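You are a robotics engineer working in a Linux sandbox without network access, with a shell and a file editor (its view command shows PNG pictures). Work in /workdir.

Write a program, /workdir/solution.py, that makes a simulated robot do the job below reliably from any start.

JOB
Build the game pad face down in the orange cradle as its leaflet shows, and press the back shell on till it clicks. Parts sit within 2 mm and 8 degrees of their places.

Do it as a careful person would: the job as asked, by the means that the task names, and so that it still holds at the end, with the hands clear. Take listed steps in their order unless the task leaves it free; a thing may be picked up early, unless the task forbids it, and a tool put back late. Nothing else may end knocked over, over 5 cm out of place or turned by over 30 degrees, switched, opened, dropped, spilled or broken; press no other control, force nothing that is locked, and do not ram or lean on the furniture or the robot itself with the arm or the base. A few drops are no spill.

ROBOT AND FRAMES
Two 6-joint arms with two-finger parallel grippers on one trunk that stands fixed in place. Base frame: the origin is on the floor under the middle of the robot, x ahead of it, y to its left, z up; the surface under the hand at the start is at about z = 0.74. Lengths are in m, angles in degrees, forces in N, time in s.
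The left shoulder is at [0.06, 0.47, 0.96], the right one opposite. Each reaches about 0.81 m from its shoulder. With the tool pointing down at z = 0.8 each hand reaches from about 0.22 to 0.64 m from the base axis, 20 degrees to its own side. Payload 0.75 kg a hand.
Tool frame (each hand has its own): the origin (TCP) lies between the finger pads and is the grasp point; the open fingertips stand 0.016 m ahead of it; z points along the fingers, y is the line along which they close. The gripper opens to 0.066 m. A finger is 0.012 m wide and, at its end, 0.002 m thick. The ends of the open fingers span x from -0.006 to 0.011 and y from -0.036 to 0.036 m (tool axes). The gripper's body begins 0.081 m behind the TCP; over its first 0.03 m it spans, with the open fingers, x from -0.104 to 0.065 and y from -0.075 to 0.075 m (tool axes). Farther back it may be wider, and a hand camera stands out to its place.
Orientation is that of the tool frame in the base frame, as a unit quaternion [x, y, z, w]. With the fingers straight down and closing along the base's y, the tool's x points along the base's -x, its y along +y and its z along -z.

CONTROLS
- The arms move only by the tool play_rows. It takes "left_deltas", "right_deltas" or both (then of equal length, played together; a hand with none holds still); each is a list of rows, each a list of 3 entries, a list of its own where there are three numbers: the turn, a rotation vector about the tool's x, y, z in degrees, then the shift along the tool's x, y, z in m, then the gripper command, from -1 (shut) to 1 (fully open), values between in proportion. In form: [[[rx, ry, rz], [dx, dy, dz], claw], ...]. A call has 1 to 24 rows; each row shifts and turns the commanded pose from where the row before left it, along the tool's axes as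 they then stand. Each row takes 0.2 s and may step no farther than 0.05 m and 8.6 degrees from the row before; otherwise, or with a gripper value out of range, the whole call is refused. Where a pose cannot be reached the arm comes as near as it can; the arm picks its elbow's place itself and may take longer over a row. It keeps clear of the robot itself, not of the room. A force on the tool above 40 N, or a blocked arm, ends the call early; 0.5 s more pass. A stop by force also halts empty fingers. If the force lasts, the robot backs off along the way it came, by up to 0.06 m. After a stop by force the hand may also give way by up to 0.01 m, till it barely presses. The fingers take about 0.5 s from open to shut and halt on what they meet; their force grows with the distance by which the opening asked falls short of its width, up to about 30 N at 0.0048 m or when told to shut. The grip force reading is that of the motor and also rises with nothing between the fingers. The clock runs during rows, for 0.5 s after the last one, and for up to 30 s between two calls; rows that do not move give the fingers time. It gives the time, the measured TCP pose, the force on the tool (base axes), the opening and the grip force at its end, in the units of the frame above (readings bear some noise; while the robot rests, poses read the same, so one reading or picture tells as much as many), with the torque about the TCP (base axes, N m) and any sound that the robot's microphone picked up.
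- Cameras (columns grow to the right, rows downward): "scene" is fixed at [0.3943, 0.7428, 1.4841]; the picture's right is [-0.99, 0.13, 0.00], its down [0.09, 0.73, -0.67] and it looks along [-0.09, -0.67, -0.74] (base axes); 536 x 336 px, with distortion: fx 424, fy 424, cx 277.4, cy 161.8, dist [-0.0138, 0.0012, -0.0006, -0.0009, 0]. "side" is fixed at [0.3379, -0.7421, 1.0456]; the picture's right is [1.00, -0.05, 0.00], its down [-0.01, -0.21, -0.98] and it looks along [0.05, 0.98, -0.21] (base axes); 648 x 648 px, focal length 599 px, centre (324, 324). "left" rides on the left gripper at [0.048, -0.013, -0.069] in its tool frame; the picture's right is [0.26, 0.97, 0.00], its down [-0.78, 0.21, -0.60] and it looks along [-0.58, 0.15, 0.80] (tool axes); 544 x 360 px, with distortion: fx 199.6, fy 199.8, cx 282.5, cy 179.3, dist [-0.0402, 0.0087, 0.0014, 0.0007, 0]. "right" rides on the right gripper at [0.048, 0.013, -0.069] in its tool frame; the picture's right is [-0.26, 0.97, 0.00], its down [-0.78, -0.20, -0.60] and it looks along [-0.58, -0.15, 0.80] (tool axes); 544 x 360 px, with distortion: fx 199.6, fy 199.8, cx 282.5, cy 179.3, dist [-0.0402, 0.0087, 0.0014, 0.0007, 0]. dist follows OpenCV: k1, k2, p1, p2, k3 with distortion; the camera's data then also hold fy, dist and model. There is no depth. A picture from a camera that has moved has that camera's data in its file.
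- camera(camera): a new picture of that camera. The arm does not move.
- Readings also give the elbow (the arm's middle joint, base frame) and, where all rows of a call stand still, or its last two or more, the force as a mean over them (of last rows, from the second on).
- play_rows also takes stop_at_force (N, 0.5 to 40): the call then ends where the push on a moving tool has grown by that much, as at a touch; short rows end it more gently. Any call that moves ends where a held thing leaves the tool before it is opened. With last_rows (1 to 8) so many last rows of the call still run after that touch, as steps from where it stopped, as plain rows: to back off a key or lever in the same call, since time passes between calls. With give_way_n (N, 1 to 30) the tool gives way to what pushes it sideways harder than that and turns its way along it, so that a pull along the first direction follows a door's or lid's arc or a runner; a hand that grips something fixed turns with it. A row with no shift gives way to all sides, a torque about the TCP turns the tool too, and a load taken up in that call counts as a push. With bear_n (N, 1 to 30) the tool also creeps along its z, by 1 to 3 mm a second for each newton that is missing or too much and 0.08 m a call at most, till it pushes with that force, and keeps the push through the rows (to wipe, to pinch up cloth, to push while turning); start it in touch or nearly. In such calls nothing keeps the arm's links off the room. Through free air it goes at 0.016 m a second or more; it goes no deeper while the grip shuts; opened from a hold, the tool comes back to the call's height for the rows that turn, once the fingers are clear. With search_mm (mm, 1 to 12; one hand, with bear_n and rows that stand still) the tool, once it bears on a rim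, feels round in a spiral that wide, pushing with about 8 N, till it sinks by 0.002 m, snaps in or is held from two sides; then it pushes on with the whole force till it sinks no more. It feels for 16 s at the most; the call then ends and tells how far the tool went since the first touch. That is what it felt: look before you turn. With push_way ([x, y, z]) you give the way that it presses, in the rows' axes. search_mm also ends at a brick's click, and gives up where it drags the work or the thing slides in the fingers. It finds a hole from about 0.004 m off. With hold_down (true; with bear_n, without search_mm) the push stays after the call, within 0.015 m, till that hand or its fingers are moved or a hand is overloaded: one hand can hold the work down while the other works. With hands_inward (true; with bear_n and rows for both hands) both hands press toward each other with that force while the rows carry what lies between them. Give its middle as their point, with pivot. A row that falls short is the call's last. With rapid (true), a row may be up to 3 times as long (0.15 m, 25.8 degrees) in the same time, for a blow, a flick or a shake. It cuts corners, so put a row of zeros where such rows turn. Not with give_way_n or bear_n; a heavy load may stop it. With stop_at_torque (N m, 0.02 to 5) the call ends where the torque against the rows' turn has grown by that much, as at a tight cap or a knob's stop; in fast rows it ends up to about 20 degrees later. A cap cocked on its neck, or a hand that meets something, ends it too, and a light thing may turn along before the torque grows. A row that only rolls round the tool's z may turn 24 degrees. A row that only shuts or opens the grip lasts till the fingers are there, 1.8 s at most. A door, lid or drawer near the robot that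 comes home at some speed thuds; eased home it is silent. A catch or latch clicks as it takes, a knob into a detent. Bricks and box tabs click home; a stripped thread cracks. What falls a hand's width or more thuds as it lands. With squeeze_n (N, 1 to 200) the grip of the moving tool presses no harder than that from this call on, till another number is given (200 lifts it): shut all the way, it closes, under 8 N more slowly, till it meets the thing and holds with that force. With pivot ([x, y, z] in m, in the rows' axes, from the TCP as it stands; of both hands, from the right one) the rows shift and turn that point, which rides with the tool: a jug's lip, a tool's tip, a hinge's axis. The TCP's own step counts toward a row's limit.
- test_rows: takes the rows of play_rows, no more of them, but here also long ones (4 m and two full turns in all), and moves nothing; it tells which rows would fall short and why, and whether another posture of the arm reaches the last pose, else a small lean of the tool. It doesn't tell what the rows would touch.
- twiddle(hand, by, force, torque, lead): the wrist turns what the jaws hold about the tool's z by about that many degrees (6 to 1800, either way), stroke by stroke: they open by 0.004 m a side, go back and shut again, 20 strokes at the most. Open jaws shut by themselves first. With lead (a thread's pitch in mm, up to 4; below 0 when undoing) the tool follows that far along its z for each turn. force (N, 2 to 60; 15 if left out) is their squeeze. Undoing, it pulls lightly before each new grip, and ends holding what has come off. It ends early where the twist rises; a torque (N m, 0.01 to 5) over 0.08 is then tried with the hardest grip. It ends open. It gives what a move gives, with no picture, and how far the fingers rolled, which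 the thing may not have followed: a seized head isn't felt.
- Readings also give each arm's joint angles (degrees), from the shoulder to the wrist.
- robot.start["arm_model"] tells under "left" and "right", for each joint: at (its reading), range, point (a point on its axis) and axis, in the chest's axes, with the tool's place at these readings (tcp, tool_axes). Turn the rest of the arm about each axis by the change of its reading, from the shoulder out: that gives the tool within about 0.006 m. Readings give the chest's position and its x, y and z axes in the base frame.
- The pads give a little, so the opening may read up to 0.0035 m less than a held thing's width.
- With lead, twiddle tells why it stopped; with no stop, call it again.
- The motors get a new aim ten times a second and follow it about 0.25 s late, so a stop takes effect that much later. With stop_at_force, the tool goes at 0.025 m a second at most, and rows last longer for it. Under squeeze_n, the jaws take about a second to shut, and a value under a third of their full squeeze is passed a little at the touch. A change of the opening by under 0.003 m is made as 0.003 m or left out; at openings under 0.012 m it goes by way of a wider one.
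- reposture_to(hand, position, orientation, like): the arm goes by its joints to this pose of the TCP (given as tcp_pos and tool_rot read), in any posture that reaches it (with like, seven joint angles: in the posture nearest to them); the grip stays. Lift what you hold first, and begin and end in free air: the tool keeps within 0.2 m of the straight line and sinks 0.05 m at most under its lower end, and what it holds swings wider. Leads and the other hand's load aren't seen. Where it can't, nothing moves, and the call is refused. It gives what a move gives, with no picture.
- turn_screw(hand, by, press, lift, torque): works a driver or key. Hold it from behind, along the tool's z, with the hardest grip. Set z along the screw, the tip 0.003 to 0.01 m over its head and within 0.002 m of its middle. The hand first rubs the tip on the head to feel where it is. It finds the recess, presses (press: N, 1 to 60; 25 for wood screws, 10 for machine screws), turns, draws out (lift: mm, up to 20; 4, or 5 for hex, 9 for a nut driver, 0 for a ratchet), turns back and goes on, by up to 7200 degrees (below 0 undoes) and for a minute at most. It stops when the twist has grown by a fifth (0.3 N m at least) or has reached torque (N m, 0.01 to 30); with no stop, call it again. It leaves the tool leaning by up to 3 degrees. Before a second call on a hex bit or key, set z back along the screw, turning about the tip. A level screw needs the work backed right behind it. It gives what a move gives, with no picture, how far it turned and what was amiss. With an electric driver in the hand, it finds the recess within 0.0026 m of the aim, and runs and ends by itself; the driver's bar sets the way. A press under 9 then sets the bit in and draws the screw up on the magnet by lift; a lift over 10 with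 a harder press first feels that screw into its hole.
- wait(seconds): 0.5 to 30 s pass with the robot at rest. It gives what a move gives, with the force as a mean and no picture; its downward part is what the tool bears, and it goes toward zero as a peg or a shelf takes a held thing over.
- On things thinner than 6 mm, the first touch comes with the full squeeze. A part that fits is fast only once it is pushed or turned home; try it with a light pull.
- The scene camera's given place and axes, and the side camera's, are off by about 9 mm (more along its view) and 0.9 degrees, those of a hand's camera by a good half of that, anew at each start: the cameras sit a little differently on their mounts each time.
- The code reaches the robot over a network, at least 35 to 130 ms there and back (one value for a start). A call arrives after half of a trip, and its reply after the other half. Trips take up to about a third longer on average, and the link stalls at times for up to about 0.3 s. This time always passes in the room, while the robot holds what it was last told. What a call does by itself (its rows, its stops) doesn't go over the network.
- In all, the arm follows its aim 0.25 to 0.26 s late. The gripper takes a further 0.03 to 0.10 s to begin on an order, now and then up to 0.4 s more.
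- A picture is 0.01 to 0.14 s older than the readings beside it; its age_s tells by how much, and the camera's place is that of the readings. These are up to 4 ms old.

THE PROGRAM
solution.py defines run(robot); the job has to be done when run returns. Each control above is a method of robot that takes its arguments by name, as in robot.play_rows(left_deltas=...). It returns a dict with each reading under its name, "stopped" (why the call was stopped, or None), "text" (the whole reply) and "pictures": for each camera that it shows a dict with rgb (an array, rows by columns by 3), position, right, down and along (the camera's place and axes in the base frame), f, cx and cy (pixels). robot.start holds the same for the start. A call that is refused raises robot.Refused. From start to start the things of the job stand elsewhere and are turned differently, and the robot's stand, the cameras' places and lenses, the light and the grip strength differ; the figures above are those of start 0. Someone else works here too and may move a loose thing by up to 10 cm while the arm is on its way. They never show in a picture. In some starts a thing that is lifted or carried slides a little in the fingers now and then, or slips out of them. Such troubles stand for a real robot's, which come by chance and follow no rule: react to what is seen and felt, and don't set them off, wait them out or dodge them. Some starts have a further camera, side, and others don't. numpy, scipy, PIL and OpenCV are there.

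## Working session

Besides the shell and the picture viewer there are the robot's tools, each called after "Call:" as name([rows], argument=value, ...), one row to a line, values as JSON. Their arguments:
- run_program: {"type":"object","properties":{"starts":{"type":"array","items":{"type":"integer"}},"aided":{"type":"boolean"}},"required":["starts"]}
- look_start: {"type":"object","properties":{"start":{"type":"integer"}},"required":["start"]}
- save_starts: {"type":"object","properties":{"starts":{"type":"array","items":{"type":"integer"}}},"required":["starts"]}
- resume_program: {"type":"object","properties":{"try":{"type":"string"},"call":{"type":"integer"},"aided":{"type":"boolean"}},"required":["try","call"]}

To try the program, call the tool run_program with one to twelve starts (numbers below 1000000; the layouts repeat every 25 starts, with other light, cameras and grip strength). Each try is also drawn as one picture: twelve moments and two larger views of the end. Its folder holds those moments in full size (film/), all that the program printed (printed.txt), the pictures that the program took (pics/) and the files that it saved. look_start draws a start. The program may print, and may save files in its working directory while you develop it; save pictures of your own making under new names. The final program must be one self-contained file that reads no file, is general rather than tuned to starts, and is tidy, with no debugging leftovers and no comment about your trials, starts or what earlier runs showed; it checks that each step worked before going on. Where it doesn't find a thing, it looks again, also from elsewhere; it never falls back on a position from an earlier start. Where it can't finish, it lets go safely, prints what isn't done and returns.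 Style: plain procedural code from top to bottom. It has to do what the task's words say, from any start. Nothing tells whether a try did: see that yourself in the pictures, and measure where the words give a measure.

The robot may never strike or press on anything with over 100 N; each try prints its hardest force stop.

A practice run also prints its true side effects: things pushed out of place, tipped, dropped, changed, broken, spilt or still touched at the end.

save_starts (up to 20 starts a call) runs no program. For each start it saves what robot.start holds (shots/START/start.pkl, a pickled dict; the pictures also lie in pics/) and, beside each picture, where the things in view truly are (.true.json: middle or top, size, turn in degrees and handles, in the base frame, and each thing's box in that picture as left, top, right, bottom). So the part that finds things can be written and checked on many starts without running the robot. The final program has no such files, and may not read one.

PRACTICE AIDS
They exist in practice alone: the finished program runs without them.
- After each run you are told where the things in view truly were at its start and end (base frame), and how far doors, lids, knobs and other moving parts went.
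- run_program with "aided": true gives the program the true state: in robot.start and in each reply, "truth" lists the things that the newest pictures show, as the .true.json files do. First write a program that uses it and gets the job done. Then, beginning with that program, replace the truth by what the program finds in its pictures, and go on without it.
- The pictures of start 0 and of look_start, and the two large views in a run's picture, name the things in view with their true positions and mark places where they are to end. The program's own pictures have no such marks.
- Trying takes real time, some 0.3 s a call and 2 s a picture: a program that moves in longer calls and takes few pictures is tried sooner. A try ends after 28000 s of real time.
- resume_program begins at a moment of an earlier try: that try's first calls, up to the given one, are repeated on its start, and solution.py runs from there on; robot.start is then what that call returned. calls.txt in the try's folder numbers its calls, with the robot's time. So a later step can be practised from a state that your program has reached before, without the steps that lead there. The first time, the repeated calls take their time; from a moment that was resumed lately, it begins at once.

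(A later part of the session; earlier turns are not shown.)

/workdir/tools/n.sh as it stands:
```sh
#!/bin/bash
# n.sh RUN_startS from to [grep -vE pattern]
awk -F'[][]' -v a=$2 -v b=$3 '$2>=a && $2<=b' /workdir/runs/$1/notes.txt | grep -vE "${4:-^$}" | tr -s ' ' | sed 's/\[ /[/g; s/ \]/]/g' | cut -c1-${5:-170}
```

Call:
run_program(starts=[113,114,115,116,117,118,119,120,121,122,123,124], aided=true)

```text
start 113: the program ran to its end; ended at 492 s after 361 calls; force stops 0; side effects: none; picture: runs/020_start113/film.png
truly, at the start (base frame, m): front shell middle [0.355, 0.13, 0.752], turned -79.0 degrees; direction key middle [0.358, 0.373, 0.747], turned -156.0 degrees; pad button middle [0.551, -0.134, 0.747], turned 45.0 degrees; pad button middle [0.54, 0.06, 0.747], turned -138.0 degrees; pad button middle [0.485, 0.223, 0.747], turned -123.0 degrees; pad button middle [0.483, -0.112, 0.747], turned 178.0 degrees; menu key middle [0.426, 0.156, 0.747], turned 35.0 degrees; menu key middle [0.48, 0.278, 0.747], turned 13.0 degrees; direction contact pad middle [0.358, 0.314, 0.742], turned -87.0 degrees; button contact pad middle [0.249, 0.161, 0.742], turned -90.0 degrees; menu contact pad middle [0.272, 0.038, 0.748], turned -80.0 degrees; pad circuit board middle [0.267, -0.093, 0.753], turned -85.0 degrees; back shell middle [0.374, -0.083, 0.748], turned -85.0 degrees; clock oscillator middle [0.415, -0.275, 0.751], turned -90.0 degrees; program chip middle [0.47, -0.275, 0.749], turned -90.0 degrees; relay middle [0.415, -0.34, 0.758], turned -90.0 degrees
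truly, at the end (base frame, m): front shell middle [0.463, 0.035, 0.763], turned -90.0 degrees; direction key middle [0.463, -0.01, 0.755], turned -90.0 degrees; pad button middle [0.473, 0.09, 0.755], turned 102.0 degrees; pad button middle [0.473, 0.07, 0.755], turned -134.0 degrees; pad button middle [0.452, 0.091, 0.755], turned -131.0 degrees; pad button middle [0.453, 0.07, 0.755], turned -117.0 degrees; menu key middle [0.452, 0.045, 0.755], turned -87.0 degrees; menu key middle [0.452, 0.026, 0.755], turned 90.0 degrees; direction contact pad middle [0.463, -0.01, 0.765], turned 90.0 degrees; button contact pad middle [0.463, 0.08, 0.765], turned -90.0 degrees; menu contact pad middle [0.458, 0.036, 0.765], turned -90.0 degrees; pad circuit board middle [0.463, 0.035, 0.772], turned -90.0 degrees; back shell middle [0.463, 0.035, 0.774], turned -90.0 degrees; memory module middle [0.36, -0.435, 0.757], turned -90.0 degrees; memory module middle [0.415, -0.435, 0.757], turned -90.0 degrees; relay middle [0.415, -0.34, 0.758], turned -90.0 degrees

start 114: the program ran to its end; ended at 661 s after 433 calls; force stops 0; side effects: none; picture: runs/020_start114/film.png
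truly, at the start (base frame, m): front shell middle [0.353, 0.037, 0.752], turned -94.0 degrees; direction key middle [0.367, 0.205, 0.747], turned -52.0 degrees; pad button middle [0.465, -0.236, 0.747], turned -170.0 degrees; pad button middle [0.551, 0.041, 0.747], turned 2.0 degrees; pad button middle [0.531, -0.226, 0.747], turned 50.0 degrees; pad button middle [0.515, -0.266, 0.747], turned -106.0 degrees; menu key middle [0.54, 0.243, 0.747], turned -14.0 degrees; menu key middle [0.223, -0.057, 0.747], turned -116.0 degrees; direction contact pad middle [0.26, 0.121, 0.748], turned -90.0 degrees; button contact pad middle [0.272, 0.045, 0.748], turned -87.0 degrees; menu contact pad middle [0.254, -0.011, 0.742], turned -88.0 degrees; pad circuit board middle [0.273, -0.18, 0.753], turned -90.0 degrees; back shell middle [0.352, -0.189, 0.748], turned -96.0 degrees; clock oscillator middle [0.415, -0.375, 0.751], turned -90.0 degrees; pink cloth middle [0.466, 0.383, 0.759], its own corners [[0.438, 0.344, 0.741], [0.393, 0.415, 0.76], [0.396, 0.357, 0.757], [0.597, 0.319, 0.757]], 23% lying open; program chip middle [0.47, -0.375, 0.749], turned -90.0 degrees
truly, at the end (base frame, m): front shell middle [0.463, -0.065, 0.763], turned -90.0 degrees; direction key middle [0.462, -0.11, 0.755], turned 180.0 degrees; pad button middle [0.472, -0.011, 0.755], turned 19.0 degrees; pad button middle [0.473, -0.03, 0.755], turned -13.0 degrees; pad button middle [0.453, -0.01, 0.755], turned -25.0 degrees; pad button middle [0.453, -0.03, 0.755], turned 55.0 degrees; menu key middle [0.452, -0.075, 0.755], turned -90.0 degrees; menu key middle [0.452, -0.056, 0.755], turned 90.0 degrees; direction contact pad middle [0.463, -0.11, 0.765], turned 90.0 degrees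; button contact pad middle [0.463, -0.02, 0.765], turned 90.0 degrees; menu contact pad middle [0.458, -0.065, 0.765], turned -90.0 degrees; pad circuit board middle [0.463, -0.066, 0.772], turned -90.0 degrees; back shell middle [0.463, -0.065, 0.774], turned 90.0 degrees; relay middle [0.415, -0.44, 0.758], turned -90.0 degrees; memory module middle [0.36, -0.535, 0.757], turned -90.0 degrees; clock oscillator middle [0.415, -0.375, 0.751], turned -90.0 degrees

start 115: the program ran to its end; ended at 538 s after 384 calls; force stops 0; side effects: none; picture: runs/020_start115/film.png
truly, at the start (base frame, m): front shell middle [0.391, 0.276, 0.752], turned 160.0 degrees; direction key middle [0.638, 0.055, 0.747], turned 26.0 degrees; pad button middle [0.662, -0.095, 0.747], turned -105.0 degrees; pad button middle [0.625, -0.123, 0.747], turned -149.0 degrees; pad button middle [0.657, -0.18, 0.747], turned 29.0 degrees; pad button middle [0.436, -0.212, 0.747], turned -136.0 degrees; menu key middle [0.491, 0.149, 0.747], turned -105.0 degrees; menu key middle [0.468, 0.187, 0.747], turned -153.0 degrees; direction contact pad middle [0.425, 0.133, 0.742], turned -67.0 degrees; button contact pad middle [0.411, 0.059, 0.742], turned -69.0 degrees; menu contact pad middle [0.321, 0.01, 0.75], turned -126.0 degrees; pad circuit board middle [0.313, -0.117, 0.753], turned -86.0 degrees; back shell middle [0.405, -0.069, 0.748], turned -94.0 degrees; clock oscillator middle [0.465, -0.325, 0.751], turned -90.0 degrees; program chip middle [0.52, -0.325, 0.749], turned -90.0 degrees; pink cloth middle [0.516, 0.433, 0.759], its own corners [[0.488, 0.394, 0.741], [0.443, 0.465, 0.76], [0.446, 0.407, 0.757], [0.647, 0.369, 0.757]], 23% lying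 open
truly, at the end (base frame, m): front shell middle [0.513, -0.015, 0.763], turned -90.0 degrees; direction key middle [0.513, -0.06, 0.755], turned 0.0 degrees; pad button middle [0.523, 0.039, 0.755], turned -5.0 degrees; pad button middle [0.523, 0.019, 0.755], turned -139.0 degrees; pad button middle [0.503, 0.04, 0.755], turned 67.0 degrees; pad button middle [0.503, 0.019, 0.755], turned 105.0 degrees; menu key middle [0.501, -0.006, 0.755], turned -90.0 degrees; menu key middle [0.502, -0.025, 0.755], turned -90.0 degrees; direction contact pad middle [0.513, -0.06, 0.765], turned -89.0 degrees; button contact pad middle [0.513, 0.03, 0.765], turned -90.0 degrees; menu contact pad middle [0.508, -0.015, 0.765], turned -90.0 degrees; pad circuit board middle [0.513, -0.015, 0.772], turned -90.0 degrees; back shell middle [0.513, -0.015, 0.774], turned -90.0 degrees; memory module middle [0.41, -0.485, 0.757], turned -90.0 degrees; relay middle [0.465, -0.39, 0.758], turned -90.0 degrees; memory module middle [0.465, -0.485, 0.757], turned -90.0 degrees

start 116: the program ran to its end; ended at 630 s after 444 calls; force stops 0; side effects: none; picture: runs/020_start116/film.png
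truly, at the start (base frame, m): front shell middle [0.417, 0.173, 0.752], turned 143.0 degrees; direction key middle [0.617, -0.079, 0.747], turned -121.0 degrees; pad button middle [0.591, -0.246, 0.747], turned 166.0 degrees; pad button middle [0.619, -0.162, 0.747], turned -44.0 degrees; pad button middle [0.284, -0.094, 0.747], turned -12.0 degrees; pad button middle [0.446, -0.3, 0.747], turned -87.0 degrees; menu key middle [0.427, -0.075, 0.747], turned -25.0 degrees; menu key middle [0.515, -0.243, 0.747], turned 105.0 degrees; direction contact pad middle [0.411, 0.026, 0.742], turned -101.0 degrees; button contact pad middle [0.331, -0.026, 0.75], turned -95.0 degrees; menu contact pad middle [0.323, -0.095, 0.75], turned -90.0 degrees; pad circuit board middle [0.317, -0.265, 0.753], turned -88.0 degrees; back shell middle [0.393, -0.209, 0.748], turned -90.0 degrees; pink cloth middle [0.516, 0.333, 0.759], its own corners [[0.488, 0.294, 0.741], [0.443, 0.365, 0.76], [0.446, 0.307, 0.757], [0.647, 0.269, 0.757]], 23% lying open; clock oscillator middle [0.465, -0.425, 0.751], turned -90.0 degrees
truly, at the end (base frame, m): front shell middle [0.513, -0.115, 0.763], turned -90.0 degrees; direction key middle [0.513, -0.16, 0.755], turned 180.0 degrees; pad button middle [0.524, -0.06, 0.755], turned -102.0 degrees; pad button middle [0.524, -0.08, 0.755], turned -10.0 degrees; pad button middle [0.504, -0.06, 0.755], turned 98.0 degrees; pad button middle [0.503, -0.08, 0.755], turned -40.0 degrees; menu key middle [0.503, -0.105, 0.755], turned -90.0 degrees; menu key middle [0.502, -0.124, 0.755], turned 90.0 degrees; direction contact pad middle [0.513, -0.16, 0.765], turned -90.0 degrees; button contact pad middle [0.513, -0.069, 0.765], turned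 -90.0 degrees; menu contact pad middle [0.508, -0.114, 0.765], turned -91.0 degrees; pad circuit board middle [0.513, -0.114, 0.772], turned -90.0 degrees; back shell middle [0.514, -0.13, 0.775], turned 90.0 degrees; contact cleaner can middle [0.333, 0.565, 0.792], turned -90.0 degrees; clock oscillator middle [0.465, -0.425, 0.751], turned -90.0 degrees; relay middle [0.465, -0.49, 0.758], turned -90.0 degrees
Not done: back shell

start 117: the program ran to its end; ended at 1513 s after 1032 calls; force stops 0; side effects: none; picture: runs/020_start117/film.png
truly, at the start (base frame, m): front shell middle [0.345, 0.008, 0.752], turned 88.0 degrees; direction key middle [0.415, 0.051, 0.747], turned -64.0 degrees; pad button middle [0.554, 0.041, 0.747], turned 30.0 degrees; pad button middle [0.555, 0.004, 0.747], turned 176.0 degrees; pad button middle [0.261, -0.288, 0.747], turned 32.0 degrees; pad button middle [0.57, -0.041, 0.747], turned -125.0 degrees; menu key middle [0.47, 0.153, 0.747], turned 139.0 degrees; menu key middle [0.414, -0.083, 0.747], turned -144.0 degrees; direction contact pad middle [0.363, 0.147, 0.742], turned -88.0 degrees; button contact pad middle [0.271, 0.01, 0.749], turned -90.0 degrees; menu contact pad middle [0.35, -0.128, 0.742], turned -106.0 degrees; pad circuit board middle [0.26, -0.181, 0.753], turned -89.0 degrees; back shell middle [0.406, -0.232, 0.748], turned -150.0 degrees; pink cloth middle [0.466, 0.383, 0.759], its own corners [[0.438, 0.344, 0.741], [0.393, 0.415, 0.76], [0.396, 0.357, 0.757], [0.597, 0.319, 0.757]], 23% lying open; clock oscillator middle [0.415, -0.375, 0.751], turned -90.0 degrees; program chip middle [0.47, -0.375, 0.749], turned -90.0 degrees
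truly, at the end (base frame, m): front shell middle [0.463, -0.065, 0.763], turned -90.0 degrees; direction key middle [0.464, -0.11, 0.755], turned 0.0 degrees; pad button middle [0.528, 0.015, 0.748], turned -2.0 degrees; pad button middle [0.555, 0.004, 0.747], turned 176.0 degrees; pad button middle [0.261, -0.288, 0.747], turned 32.0 degrees; pad button middle [0.57, -0.041, 0.747], turned -125.0 degrees; menu key middle [0.453, -0.075, 0.755], turned 90.0 degrees; menu key middle [0.453, -0.056, 0.755], turned -90.0 degrees; direction contact pad middle [0.363, 0.147, 0.742], turned -88.0 degrees; button contact pad middle [0.248, -0.009, 0.742], turned -85.0 degrees; menu contact pad middle [0.35, -0.128, 0.742], turned -106.0 degrees; pad circuit board middle [0.26, -0.181, 0.753], turned -89.0 degrees; back shell middle [0.406, -0.232, 0.748], turned -150.0 degrees; relay middle [0.415, -0.44, 0.758], turned -90.0 degrees; memory module middle [0.36, -0.535, 0.757], turned -90.0 degrees; clock oscillator middle [0.415, -0.375, 0.751], turned -90.0 degrees
Not done: orange button

start 118: the program ran to its end; ended at 616 s after 406 calls; force stops 0; side effects: none; picture: runs/020_start118/film.png
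truly, at the start (base frame, m): front shell middle [0.46, 0.216, 0.752], turned -118.0 degrees; direction key middle [0.583, 0.049, 0.747], turned -19.0 degrees; pad button middle [0.292, 0.0, 0.747], turned -74.0 degrees; pad button middle [0.609, -0.053, 0.747], turned 175.0 degrees; pad button middle [0.463, -0.205, 0.747], turned 166.0 degrees; pad button middle [0.497, -0.177, 0.747], turned 17.0 degrees; menu key middle [0.577, 0.161, 0.747], turned 21.0 degrees; menu key middle [0.52, -0.138, 0.747], turned -74.0 degrees; direction contact pad middle [0.321, 0.145, 0.742], turned -115.0 degrees; button contact pad middle [0.339, 0.061, 0.742], turned -74.0 degrees; menu contact pad middle [0.25, 0.087, 0.747], turned -110.0 degrees; pad circuit board middle [0.279, -0.114, 0.753], turned -101.0 degrees; back shell middle [0.375, -0.11, 0.748], turned -81.0 degrees; pink cloth middle [0.466, 0.433, 0.759], its own corners [[0.438, 0.394, 0.741], [0.393, 0.465, 0.76], [0.396, 0.407, 0.757], [0.597, 0.369, 0.757]], 23% lying open; clock oscillator middle [0.415, -0.325, 0.751], turned -90.0 degrees; program chip middle [0.47, -0.325, 0.749], turned -90.0 degrees
truly, at the end (base frame, m): front shell middle [0.463, -0.015, 0.763], turned -90.0 degrees; direction key middle [0.463, -0.06, 0.755], turned 0.0 degrees; pad button middle [0.473, 0.04, 0.755], turned 13.0 degrees; pad button middle [0.473, 0.02, 0.755], turned -149.0 degrees; pad button middle [0.452, 0.039, 0.755], turned -40.0 degrees; pad button middle [0.453, 0.02, 0.755], turned -10.0 degrees; menu key middle [0.452, -0.025, 0.755], turned -90.0 degrees; menu key middle [0.451, -0.006, 0.755], turned -90.0 degrees; direction contact pad middle [0.463, -0.06, 0.765], turned -90.0 degrees;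 button contact pad middle [0.463, 0.03, 0.765], turned 90.0 degrees; menu contact pad middle [0.458, -0.015, 0.765], turned -89.0 degrees; pad circuit board middle [0.463, -0.015, 0.772], turned -90.0 degrees; back shell middle [0.463, -0.015, 0.774], turned 90.0 degrees; memory module middle [0.36, -0.485, 0.757], turned -90.0 degrees; relay middle [0.415, -0.39, 0.758], turned -90.0 degrees; memory module middle [0.415, -0.485, 0.757], turned -90.0 degrees

start 119: the program ran to its end; ended at 659 s after 448 calls; force stops 0; side effects: none; picture: runs/020_start119/film.png
truly, at the start (base frame, m): front shell middle [0.444, 0.005, 0.752], turned 45.0 degrees; direction key middle [0.54, 0.189, 0.747], turned -56.0 degrees; pad button middle [0.613, -0.128, 0.747], turned 52.0 degrees; pad button middle [0.53, -0.306, 0.747], turned 89.0 degrees; pad button middle [0.416, -0.142, 0.747], turned 2.0 degrees; pad button middle [0.487, -0.268, 0.747], turned -3.0 degrees; menu key middle [0.297, -0.008, 0.747], turned -2.0 degrees; menu key middle [0.582, -0.212, 0.747], turned 69.0 degrees; direction contact pad middle [0.375, 0.141, 0.742], turned -78.0 degrees; button contact pad middle [0.305, 0.034, 0.749], turned -94.0 degrees; menu contact pad middle [0.366, -0.111, 0.742], turned -96.0 degrees; pad circuit board middle [0.302, -0.21, 0.752], turned -94.0 degrees; back shell middle [0.406, -0.253, 0.748], turned -95.0 degrees; clock oscillator middle [0.465, -0.425, 0.751], turned -90.0 degrees; relay middle [0.465, -0.49, 0.758], turned -90.0 degrees; program chip middle [0.52, -0.425, 0.749], turned -90.0 degrees
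truly, at the end (base frame, m): front shell middle [0.513, -0.115, 0.763], turned -90.0 degrees; direction key middle [0.513, -0.161, 0.755], turned -90.0 degrees; pad button middle [0.523, -0.061, 0.755], turned 51.0 degrees; pad button middle [0.523, -0.081, 0.755], turned -86.0 degrees; pad button middle [0.503, -0.06, 0.755], turned 14.0 degrees; pad button middle [0.503, -0.081, 0.755], turned 24.0 degrees; menu key middle [0.502, -0.125, 0.755], turned -90.0 degrees; menu key middle [0.502, -0.106, 0.755], turned 90.0 degrees; direction contact pad middle [0.513, -0.16, 0.765], turned -90.0 degrees; button contact pad middle [0.513, -0.07, 0.765], turned -90.0 degrees; menu contact pad middle [0.508, -0.115, 0.765], turned -90.0 degrees; pad circuit board middle [0.513, -0.115, 0.772], turned -90.0 degrees; back shell middle [0.513, -0.115, 0.774], turned 90.0 degrees; contact cleaner can middle [0.333, 0.565, 0.792], turned -90.0 degrees; clock oscillator middle [0.465, -0.425, 0.751], turned -90.0 degrees; relay middle [0.465, -0.49, 0.758], turned -90.0 degrees

start 120: the program ran to its end; ended at 591 s after 426 calls; force stops 0; side effects: none; picture: runs/020_start120/film.png
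truly, at the start (base frame, m): front shell middle [0.405, 0.075, 0.752], turned -82.0 degrees; direction key middle [0.609, -0.013, 0.747], turned 116.0 degrees; pad button middle [0.36, -0.17, 0.747], turned 151.0 degrees; pad button middle [0.588, -0.166, 0.747], turned -76.0 degrees; pad button middle [0.59, 0.146, 0.747], turned 145.0 degrees; pad button middle [0.561, -0.215, 0.747], turned -72.0 degrees; menu key middle [0.61, 0.186, 0.747], turned -107.0 degrees; menu key middle [0.427, 0.274, 0.747], turned -78.0 degrees; direction contact pad middle [0.401, 0.22, 0.742], turned -65.0 degrees; button contact pad middle [0.299, 0.077, 0.748], turned -93.0 degrees; menu contact pad middle [0.33, 0.019, 0.749], turned -99.0 degrees; pad circuit board middle [0.298, -0.14, 0.751], turned -98.0 degrees; back shell middle [0.413, -0.12, 0.748], turned -90.0 degrees; clock oscillator middle [0.465, -0.325, 0.751], turned -90.0 degrees; program chip middle [0.52, -0.325, 0.749], turned -90.0 degrees; relay middle [0.465, -0.39, 0.758], turned -90.0 degrees
truly, at the end (base frame, m): front shell middle [0.513, -0.015, 0.763], turned -90.0 degrees; direction key middle [0.512, -0.06, 0.755], turned 91.0 degrees; pad button middle [0.523, 0.04, 0.755], turned -134.0 degrees; pad button middle [0.523, 0.02, 0.755], turned -63.0 degrees; pad button middle [0.502, 0.04, 0.755], turned 132.0 degrees; pad button middle [0.502, 0.019, 0.755], turned 36.0 degrees; menu key middle [0.501, -0.006, 0.755], turned -90.0 degrees; menu key middle [0.502, -0.025, 0.755], turned 90.0 degrees; direction contact pad middle [0.513, -0.06, 0.765], turned -90.0 degrees; button contact pad middle [0.513, 0.03, 0.765], turned 90.0 degrees; menu contact pad middle [0.508, -0.015, 0.765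], turned -91.0 degrees; pad circuit board middle [0.513, -0.015, 0.772], turned -90.0 degrees; back shell middle [0.513, -0.015, 0.774], turned -90.0 degrees; memory module middle [0.41, -0.485, 0.757], turned -90.0 degrees; relay middle [0.465, -0.39, 0.758], turned -90.0 degrees; memory module middle [0.465, -0.485, 0.757], turned -90.0 degrees

start 121: the program ran to its end; ended at 575 s after 368 calls; force stops 0; side effects: none; picture: runs/020_start121/film.png
truly, at the start (base frame, m): front shell middle [0.486, 0.17, 0.752], turned -78.0 degrees; direction key middle [0.428, 0.013, 0.747], turned -172.0 degrees; pad button middle [0.602, -0.042, 0.747], turned -136.0 degrees; pad button middle [0.277, -0.065, 0.747], turned 64.0 degrees; pad button middle [0.633, -0.091, 0.747], turned 153.0 degrees; pad button middle [0.277, -0.147, 0.747], turned -44.0 degrees; menu key middle [0.407, -0.048, 0.747], turned -76.0 degrees; menu key middle [0.622, -0.128, 0.747], turned -49.0 degrees; direction contact pad middle [0.36, 0.152, 0.742], turned -68.0 degrees; button contact pad middle [0.33, 0.034, 0.75], turned -127.0 degrees; menu contact pad middle [0.332, -0.044, 0.75], turned -106.0 degrees; pad circuit board middle [0.323, -0.18, 0.753], turned -90.0 degrees; back shell middle [0.423, -0.174, 0.748], turned -68.0 degrees; clock oscillator middle [0.465, -0.375, 0.751], turned -90.0 degrees; program chip middle [0.52, -0.375, 0.749], turned -90.0 degrees; relay middle [0.465, -0.44, 0.758], turned -90.0 degrees
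truly, at the end (base frame, m): front shell middle [0.513, -0.065, 0.763], turned -90.0 degrees; direction key middle [0.513, -0.11, 0.755], turned -180.0 degrees; pad button middle [0.523, -0.01, 0.755], turned -102.0 degrees; pad button middle [0.523, -0.03, 0.755], turned -136.0 degrees; pad button middle [0.503, -0.01, 0.755], turned -157.0 degrees; pad button middle [0.503, -0.03, 0.755], turned -112.0 degrees; menu key middle [0.502, -0.074, 0.755], turned -90.0 degrees; menu key middle [0.502, -0.055, 0.755], turned -92.0 degrees; direction contact pad middle [0.36, 0.152, 0.742], turned -68.0 degrees; button contact pad middle [0.33, 0.034, 0.75], turned -127.0 degrees; menu contact pad middle [0.507, -0.065, 0.765], turned -90.0 degrees; pad circuit board middle [0.323, -0.18, 0.753], turned -90.0 degrees; back shell middle [0.423, -0.174, 0.748], turned -68.0 degrees; contact cleaner can middle [0.333, 0.615, 0.792], turned -90.0 degrees; memory module middle [0.41, -0.535, 0.757], turned -90.0 degrees; relay middle [0.465, -0.44, 0.758], turned -90.0 degrees
Not done: direction contact pad

start 122: the program ran to its end; ended at 571 s after 419 calls; force stops 0; side effects: none; picture: runs/020_start122/film.png
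truly, at the start (base frame, m): front shell middle [0.371, -0.034, 0.752], turned -98.0 degrees; direction key middle [0.464, 0.058, 0.747], turned -103.0 degrees; pad button middle [0.468, -0.273, 0.747], turned -151.0 degrees; pad button middle [0.228, -0.323, 0.747], turned -176.0 degrees; pad button middle [0.535, -0.094, 0.747], turned 85.0 degrees; pad button middle [0.532, -0.322, 0.747], turned -76.0 degrees; menu key middle [0.418, 0.137, 0.747], turned -118.0 degrees; menu key middle [0.46, 0.176, 0.747], turned -10.0 degrees; direction contact pad middle [0.326, 0.108, 0.742], turned -61.0 degrees; button contact pad middle [0.287, -0.002, 0.748], turned -81.0 degrees; menu contact pad middle [0.25, -0.092, 0.746], turned -100.0 degrees; pad circuit board middle [0.248, -0.216, 0.751], turned -85.0 degrees; back shell middle [0.347, -0.247, 0.748], turned -87.0 degrees; clock oscillator middle [0.415, -0.425, 0.751], turned -90.0 degrees; program chip middle [0.47, -0.425, 0.749], turned -90.0 degrees; pink cloth middle [0.466, 0.333, 0.759], its own corners [[0.438, 0.295, 0.741], [0.393, 0.365, 0.76], [0.396, 0.308, 0.757], [0.597, 0.27, 0.757]], 23% lying open
truly, at the end (base frame, m): front shell middle [0.463, -0.114, 0.763], turned -90.0 degrees; direction key middle [0.464, -0.159, 0.755], turned -180.0 degrees; pad button middle [0.473, -0.059, 0.755], turned -62.0 degrees; pad button middle [0.473, -0.079, 0.755], turned 79.0 degrees; pad button middle [0.454, -0.059, 0.755], turned 93.0 degrees; pad button middle [0.454, -0.079, 0.755], turned -27.0 degrees; menu key middle [0.452, -0.124, 0.755], turned -90.0 degrees; menu key middle [0.453, -0.105, 0.755], turned -90.0 degrees; direction contact pad middle [0.464, -0.16, 0.765], turned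 -90.0 degrees; button contact pad middle [0.464, -0.07, 0.765], turned -90.0 degrees; menu contact pad middle [0.458, -0.114, 0.765], turned -90.0 degrees; pad circuit board middle [0.464, -0.114, 0.772], turned -90.0 degrees; back shell middle [0.463, -0.114, 0.774], turned -90.0 degrees; contact cleaner can middle [0.283, 0.565, 0.792], turned -90.0 degrees; clock oscillator middle [0.415, -0.425, 0.751], turned -90.0 degrees; relay middle [0.415, -0.49, 0.758], turned -90.0 degrees

start 123: the program ran to its end; ended at 631 s after 421 calls; force stops 0; side effects: none; picture: runs/020_start123/film.png
truly, at the start (base frame, m): front shell middle [0.464, 0.294, 0.752], turned -13.0 degrees; direction key middle [0.302, 0.226, 0.747], turned 103.0 degrees; pad button middle [0.49, -0.217, 0.747], turned -141.0 degrees; pad button middle [0.577, -0.032, 0.747], turned 84.0 degrees; pad button middle [0.516, -0.122, 0.747], turned -94.0 degrees; pad button middle [0.587, 0.108, 0.747], turned 174.0 degrees; menu key middle [0.548, 0.11, 0.747], turned -7.0 degrees; menu key middle [0.348, 0.041, 0.747], turned -114.0 degrees; direction contact pad middle [0.366, 0.202, 0.742], turned -110.0 degrees; button contact pad middle [0.349, 0.093, 0.747], turned -89.0 degrees; menu contact pad middle [0.311, -0.011, 0.748], turned -104.0 degrees; pad circuit board middle [0.314, -0.154, 0.753], turned -93.0 degrees; back shell middle [0.41, -0.045, 0.748], turned -90.0 degrees; clock oscillator middle [0.465, -0.325, 0.751], turned -90.0 degrees; program chip middle [0.52, -0.325, 0.749], turned -90.0 degrees; relay middle [0.465, -0.39, 0.758], turned -90.0 degrees
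truly, at the end (base frame, m): front shell middle [0.513, -0.015, 0.763], turned -90.0 degrees; direction key middle [0.512, -0.061, 0.755], turned -180.0 degrees; pad button middle [0.522, 0.039, 0.755], turned 44.0 degrees; pad button middle [0.522, 0.02, 0.755], turned 137.0 degrees; pad button middle [0.502, 0.04, 0.755], turned -114.0 degrees; pad button middle [0.502, 0.02, 0.755], turned 171.0 degrees; menu key middle [0.502, -0.025, 0.755], turned -90.0 degrees; menu key middle [0.501, -0.006, 0.755], turned -90.0 degrees; direction contact pad middle [0.513, -0.06, 0.765], turned 90.0 degrees; button contact pad middle [0.513, 0.029, 0.765], turned -90.0 degrees; menu contact pad middle [0.508, -0.015, 0.765], turned -90.0 degrees; pad circuit board middle [0.513, -0.015, 0.772], turned -90.0 degrees; back shell middle [0.513, -0.015, 0.774], turned -90.0 degrees; memory module middle [0.41, -0.485, 0.757], turned -90.0 degrees; relay middle [0.465, -0.39, 0.758], turned -90.0 degrees; clock oscillator middle [0.465, -0.325, 0.751], turned -90.0 degrees

start 124: the program ran to its end; ended at 667 s after 437 calls; force stops 1, the hardest at 44 N; side effects: none; picture: runs/020_start124/film.png
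truly, at the start (base frame, m): front shell middle [0.426, 0.033, 0.752], turned -96.0 degrees; direction key middle [0.54, 0.101, 0.747], turned 2.0 degrees; pad button middle [0.6, -0.168, 0.747], turned 75.0 degrees; pad button middle [0.542, -0.192, 0.747], turned -171.0 degrees; pad button middle [0.598, -0.029, 0.747], turned -54.0 degrees; pad button middle [0.614, 0.02, 0.747], turned -74.0 degrees; menu key middle [0.552, 0.22, 0.747], turned 107.0 degrees; menu key middle [0.465, 0.142, 0.747], turned 171.0 degrees; direction contact pad middle [0.318, 0.082, 0.748], turned -101.0 degrees; button contact pad middle [0.334, 0.018, 0.75], turned -103.0 degrees; menu contact pad middle [0.32, -0.054, 0.75], turned -100.0 degrees; pad circuit board middle [0.328, -0.2, 0.753], turned -79.0 degrees; back shell middle [0.414, -0.177, 0.748], turned -90.0 degrees; clock oscillator middle [0.465, -0.375, 0.751], turned -90.0 degrees; program chip middle [0.52, -0.375, 0.749], turned -90.0 degrees; relay middle [0.465, -0.44, 0.758], turned -90.0 degrees
truly, at the end (base frame, m): front shell middle [0.513, -0.065, 0.763], turned -90.0 degrees; direction key middle [0.513, -0.11, 0.755], turned 0.0 degrees; pad button middle [0.523, -0.01, 0.755], turned 87.0 degrees; pad button middle [0.523, -0.03, 0.755], turned -135.0 degrees; pad button middle [0.503, -0.01, 0.755], turned -90.0 degrees; pad button middle [0.523, -0.062, 0.761], turned -165.0 degrees; menu key middle [0.502, -0.074, 0.755], turned -90.0 degrees; menu key middle [0.502, -0.055, 0.755], turned 90.0 degrees; direction contact pad middle [0.318, 0.082, 0.748], turned -101.0 degrees; button contact pad middle [0.317, 0.027, 0.75], turned -104.0 degrees; menu contact pad middle [0.32, -0.054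, 0.75], turned -100.0 degrees; pad circuit board middle [0.328, -0.2, 0.753], turned -79.0 degrees; back shell middle [0.414, -0.177, 0.748], turned -90.0 degrees; contact cleaner can middle [0.333, 0.615, 0.792], turned -90.0 degrees; memory module middle [0.41, -0.535, 0.757], turned -90.0 degrees; relay middle [0.465, -0.44, 0.758], turned -90.0 degrees
Not done: purple button
```

```bash
cd /workdir && export OMP_NUM_THREADS=1 OPENBLAS_NUM_THREADS=1 && rm -rf exp/src020 && cp -r src exp/src020 && python tools/sum.py 020 | cut -c1-420
```

```text
020_start113 otwp fro@16:cgr ora@115:cgr whi@170:cssg pur@196:cgr menpad@222:cgrrrr bac@332:cgp(snap)p | [361] real 602.99 cpu 73.34
020_start114 otwp fro@16:cgr firkey@41:cgr seckey@68:cDcg ora@137:cgr whi@190:cgr menpad@241:cgr dirpad@266:cDcg butpad@312:cDcg bac@401:cgp(snap)p | [433] real 734.48 cpu 97.41
020_start115 otwp fro@16:csg ora@113:cgrrrrr tea@145:cgr pur@199:cgrrrr dirpad@254:cDcg cir@326:cgr bac@353:cgpp(snap)p | [384] real 649.32 cpu 83.98
020_start116 otwp fro@16:cDcgrrr firkey@67:cssgrrrr seckey@98:cgr dir@126:cgr tea@174:cgr whi@202:cssg pur@226:cgr menpad@252:cgr bac@353:cgrrrrrgrrrrrgrrrrrgrrrrrgrrrrrgrrrrrD | [444] real 1164.68 cpu 90.53
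020_start117 otwp fro@16:cgrrrrr firkey@47:cgrrrr seckey@79:cDcgrrr dir@131:cssgr ora@161:cgrrrrrgrrrrrgrrrrrgrrrrrgrrrrrgrrrrrDcgrrrrrgrrrrrgrrrrrgrrrrrgrrrrrgrrrrrDcgrrrrrgrrrrrgrrrrrgrrrrrgrrrrrgrrrrrDcgrrrrrgrrrrrgrrrrrgrrrrrgrrrrrgrrrrrDcgrrrrrgrrrrrgrrrrrgrrrrrgrrrrrgrrrrrDcgrrrrrgrrrrrgrrrrrgrrrrrgrrrrrgrrrrrDcgrrrrrgrrrrrgrrrrrgrrrrrgrrrrrgrrrrrDcgrrrrrgrrrrrgrrrrrgrrrrrgrrrrrgrrrrrDcgrrrrrgrrrrrgrrrrrgrrrrrg
020_start118 otwp fro@16:cgrrr firkey@45:cgr dir@96:cgrrr ora@125:cgrrr whi@180:csgr menpad@231:cDcgr dirpad@276:cDcg butpad@321:cgr bac@375:cgp(snap)p | [406] real 721.50 cpu 86.18
020_start119 otwp fro@16:cgrrrrr firkey@47:cgrrr dir@102:cDcsg whi@198:csssg menpad@251:csgr dirpad@278:c<force292><LOST295>cg butpad@343:cDcgr cir@387:cgrrrr bac@415:cg<no436>p(snap)p | [448] real 744.77 cpu 102.57
020_start120 otwp seckey@71:cgrrrrrg dir@110:cgrrr ora@140:cgrrrr whi@200:cssg pur@234:cgrr menpad@266:cgrr dirpad@295:cDcgr bac@394:cgp(snap)p | [426] real 714.22 cpu 82.73
020_start121 otwp fro@16:cDcg firkey@62:cgrrr dir@117:csgrrrr | [368] real 668.82 cpu 119.97
020_start122 otwp firkey@40:cDcg seckey@96:cgrrrrrg whi@230:csg butpad@333:cgr bac@387:cgpp(snap)p | [419] real 674.56 cpu 86.92
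020_start123 otwp fro@16:cDcg seckey@89:cgrrrr ora@148:cgrrrrrg menpad@262:cgr dirpad@288:cDcgr cir@360:cgrrr bac@389:cg<no409>p(snap)p | [421] real 768.39 cpu 92.60
020_start124 otwp fro@16:cgr firkey@46:cDcsg seckey@93:cDcg dir@141:cDcg ora@187:cgrrr whi@243:cgrrrr pur@277:csgrrrrrgrrrrrgrrrrrgrrrrrgrrrrrgrrrrr<force383>D | [437] real 768.68 cpu 82.71
```

```bash
cd /workdir && export OMP_NUM_THREADS=1 OPENBLAS_NUM_THREADS=1 && tools/n.sh 020_start116 353 444 'nudge|recog| rub' 140 | head -32; tools/n.sh 020_start116 432 444 'nudge|recog| rub' 140; echo; tools/n.sh 020_start117 161 205 'nudge|recog| rub' 140
```

```text
[353] track front shell s0.96 q0.71 n782 t0.01 d0.16 [-0.65 -0.17 -0.06 0.18 -0.56 0.47]
[353] track circuit board s0.88 q0.56 n572 t0.00 d0.15 [0.79 0.12 0.16 0.13 -0.13 0.11]
[353] RESULT circuit board True [0.76 0.12 0.16 0.09 -0.12 0.15] TRUE [513, -115, 772] y-90 t0
[353] ===== back shell t 488.10
[353] plan back shell right (0, 0, 9, 0, 58) lean -10 cost 0.31 spot None q [41. 36. 97. -9. 53. 137.]
[355] plan back shell right (0, 0, 9, 0, 58) lean -10 cost 0.17 spot None q [40. 35. 100. -10. 52. 137.]
[357] track back shell s0.81 q0.54 n352 t0.01 d0.11 [-0.04 -0.06 -0.11 -0.23 -0.03 -0.45]
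[359] closed 57.30 of 58.00 force 22.20 [0.3, 1.7, 5.9]
[361] track back shell s0.91 q0.74 n385 t0.01 d0.10 [-0.02 -0.1 0.03 -2.63 0.07 -0.24]
[364] track front shell s1.00 q0.90 n341 t0.02 d0.15 [-0.75 0.28 0.47 0.15 0.18 0.22]
[364] track back shell s0.80 q0.65 n335 t0.02 d0.10 [-0.13 -0.28 0. 0.02 -0.04 -0.24]
[367] track front shell none
[367] track back shell s0.81 q0.74 n340 t0.01 d0.10 [0.09 0.01 -0.01 0.07 0. -0.08]
[369] at gate [-0.27 -0.11 0.02 0.59 -0.49 5.94] TRUE [513, -132, 780] y90 t0
[370] lower [0.21 0.23 0. -0.19 0.43 2.6] [-1.3, -1.7, 3.2]
[378] track front shell none
[378] track back shell s0.81 q0.73 n336 t0.01 d0.10 [0.09 0.39 -0.03 -0.04 0. -0.03]
[380] at gate [0.42 0.44 0.03 -1.39 1.2 8.8] TRUE [514, -130, 783] y91 t1
[381] lower [0.18 0.03 -0.03 -0.82 0.44 2.47] [-4.7, -3.7, 2.3]
[389] track front shell none
[389] track back shell s0.79 q0.71 n335 t0.01 d0.10 [-0.02 0.16 -0. -0.07 -0.01 -0.]
[392] at gate [-0.24 -0.13 -0. 0.32 -0.83 5.84] TRUE [512, -132, 780] y90 t0
[393] lower [0.16 0.29 0.15 -1. 0.45 2.69] [-0.7, -2.4, 3.2]
[401] track front shell none
[401] track back shell s0.80 q0.72 n334 t0.01 d0.10 [0.04 0.26 -0.01 -0.1 -0. -0.01]
[404] at gate [0.25 0.13 -0.13 -0.96 0.48 6.14] TRUE [513, -130, 780] y90 t1
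[405] lower [0.24 0.14 -0.11 -0.67 0.86 2.65] [-2.9, -1.4, 2.3]
[413] track front shell none
[413] track back shell s0.79 q0.73 n332 t0.01 d0.10 [0.56 0.37 0. -0.19 0.05 -0.06]
[416] at gate [0.14 0.08 0.13 -1.94 -0.82 4.7] TRUE [512, -129, 778] y91 t1
[417] lower [0.22 0.34 0.39 -2.06 -0.14 2.47] [-4.9, -3.5, 3.1]
[425] track front shell none
[436] track front shell none
[436] track back shell s0.80 q0.70 n335 t0.01 d0.10 [1.17 0.95 -0.07 -0.36 0.08 -0.08]
[437] put down at 22.46
[440] plan back shell right (0, 0, 9, 0, 58) lean -10 cost 0.24 spot None q [36. 54. 58. 9. 63. -58.]
[444] real 1164.68 cpu 90.53

[161] track front shell s0.91 q0.70 n982 t0.02 d0.18 [-0.07 -0.1 0.17 0.2 -0.46 -0.06]
[161] track direction key s0.98 q0.79 n135 t0.01 d0.15 [-0.12 0.19 -0.01 -1.18 1.21 2.14]
[161] RESULT direction key True [0.14 -0.08 0.12 -0.29 -0.15 0.14] TRUE [463, -110, 755] y0 t0
[161] ===== orange button t 249.00
[161] plan orange button left (0, 0, 13.4, 0, 15) lean -27 cost 1.59 spot None q [-42. 58. 56. 9. 40. -18.]
[164] plan orange button left (0, 0, 13.4, 0, 15) lean -27 cost 1.13 spot None q [-41. 57. 58. 3. 38. -6.]
[167] track orange button s0.94 q0.83 n88 t0.01 d0.14 [-0.37 -0.52 -6.36 -0.9 1.33 2.36]
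[167] plan orange button left (0, 0, 13.4, 0, 15) lean -27 cost 1.11 spot None q [-40. 57. 58. -0. 38. 1.]
[169] track orange button s0.96 q0.71 n110 t0.00 d0.11 [0.36 -0.24 -0.97 -0.59 0.98 1.51]
[174] closed 13.20 of 15.00 force 33.20 [0.3, -0.6, 0.3]
[176] track front shell s0.28 q0.14 n256 t0.03 d0.16 [0.14 -0.19 0.06 -13.26 2.96 1.3]
[176] track orange button s0.99 q0.73 n66 t0.02 d0.10 [0.14 -0.42 -0.96 0.44 -0.31 1.]
[178] track front shell s0.39 q0.18 n449 t0.02 d0.15 [-0.52 -2.43 0.17 -9.33 1.82 1.75]
[178] track orange button s0.84 q0.52 n52 t0.01 d0.10 [-0.87 0.3 -0.91 -0.23 0.01 0.36]
[180] track front shell s0.26 q0.11 n301 t0.02 d0.14 [-2.16 -1.23 -1.54 -11.36 0.32 3.3]
[180] track orange button s0.86 q0.65 n57 t0.00 d0.10 [0.05 -0.35 0.47 -0.4 0.65 0.62]
[182] at gate [0.15 -0.19 -0.1 -0.12 -0.75 14.96] TRUE [470, -17, 771] y-3 t0
[183] lower [-0.08 -0.31 0.17 0.9 -0.78 11.74] [-1.9, 1.4, 2.8]
[184] lower [-0.2 -0.3 0.07 1.38 -1.14 11.77] [-4.5, 4.9, 5.9]
[192] track front shell s0.31 q0.13 n357 t0.02 d0.14 [-1.18 -2.32 -0.39 -9.63 1.29 2.42]
[192] track orange button s0.87 q0.59 n58 t0.00 d0.10 [-0.53 0.22 -1.15 -0.31 0.26 0.43]
[195] at gate [0.15 0.29 0.11 -0.8 0.37 14.46] TRUE [470, -15, 770] y0 t1
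[196] lower [-0.25 -0.06 0.07 0.76 -0.81 12.15] [-0.6, 0.6, 3.9]
[204] track front shell s0.27 q0.12 n310 t0.03 d0.14 [1.04 1.1 0.36 -15.49 2.57 -1.72]
[204] track orange button s0.88 q0.69 n57 t0.00 d0.10 [0.1 -0. 0.03 -0.4 0.55 0.53]
[205] at gate [0.02 -0.15 0.22 0.3 0.19 15.43] TRUE [471, -16, 771] y-5 t0
```

```bash
cd /workdir && export OMP_NUM_THREADS=1 OPENBLAS_NUM_THREADS=1 && tools/n.sh 020_start116 354 356 'nudge' 140;  tools/n.sh 020_start117 0 17 'nudge|recog| none' 120 | grep -E "eye|cradle|shell"; python tools/see.py 020_start116 /tmp/a.png 2 600 355:back_shell:m300 357:back_shell:m300 364:back_shell:m300 367:back_shell:m300; python tools/see.py 020_start117 /tmp/b.png 2 600 178:front_shell:pm300 178:front_shell:m300
```

```text
[355] recognise back shell s0.82 q0.42 n336 t0.01 d0.14 [0. 0.09 -0.1 0.36 0.29 0.16]
[355] recognise back shell s0.73 q0.42 n379 t0.02 d0.15 [0.03 -0.05 -7.12 0.3 3.51 0.17]
[355] recognise back shell s0.72 q0.41 n279 t0.01 d0.13 [0.05 -0.06 6.85 2.01 4.8 0.27]
[355] plan back shell right (0, 0, 9, 0, 58) lean -10 cost 0.17 spot None q [40. 35. 100. -10. 52. 137.]
[0] eye left 0.99 0.86 [0.98 0.96 0.92]
[0] eye right 0.99 0.81 [0.89 0.92 0.9]
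[7] track cradle s0.98 q0.71 n320 t0.01 d0.38 [0.63 -0.13 -0.09 0.06 0.53 0.52]
[7] track back shell s0.85 q0.38 n242 t0.01 d0.33 [-0.09 0.73 -0.11 -0.7 0.5 3.59]
[9] track cradle s0.97 q0.62 n629 t0.01 d0.35 [0.36 -0.04 -0.02 0.01 -0.06 -1.22]
[9] track back shell s0.90 q0.49 n225 t0.01 d0.33 [-0.35 0.03 -0.04 -0.84 0.58 5.03]
[12] track cradle s0.94 q0.65 n225 t0.01 d0.44 [-3.17 -0.06 -0.65 -4.82 -16.43 -1.32]
[12] track front shell s0.92 q0.58 n278 t0.01 d0.38 [-0.62 -0.48 0.45 -0.31 0.68 -0.08]
[14] track front shell s0.97 q0.71 n1086 t0.01 d0.39 [-0.1 0.32 -0.02 -3.79 -0.86 -1.46]
[14] track back shell s1.00 q0.94 n46 t0.05 d0.55 [-0.39 -0.42 -0.1 -1.03 -1.23 -3.13]
[16] track cradle s0.97 q0.66 n778 t0.01 d0.40 [-0.03 0.25 0.03 -2. -0.31 -3.13]
[16] track back shell s1.00 q0.91 n260 t0.01 d0.51 [0.28 -0.79 0.7 -0.71 -2.06 -2.79]
[16] ===== front shell t 37.00
[16] plan front shell right (0, 0, 9, 0, 58) lean 0 cost 1.04 spot None q [60. 57. 56. -0. 68. -29.]
```

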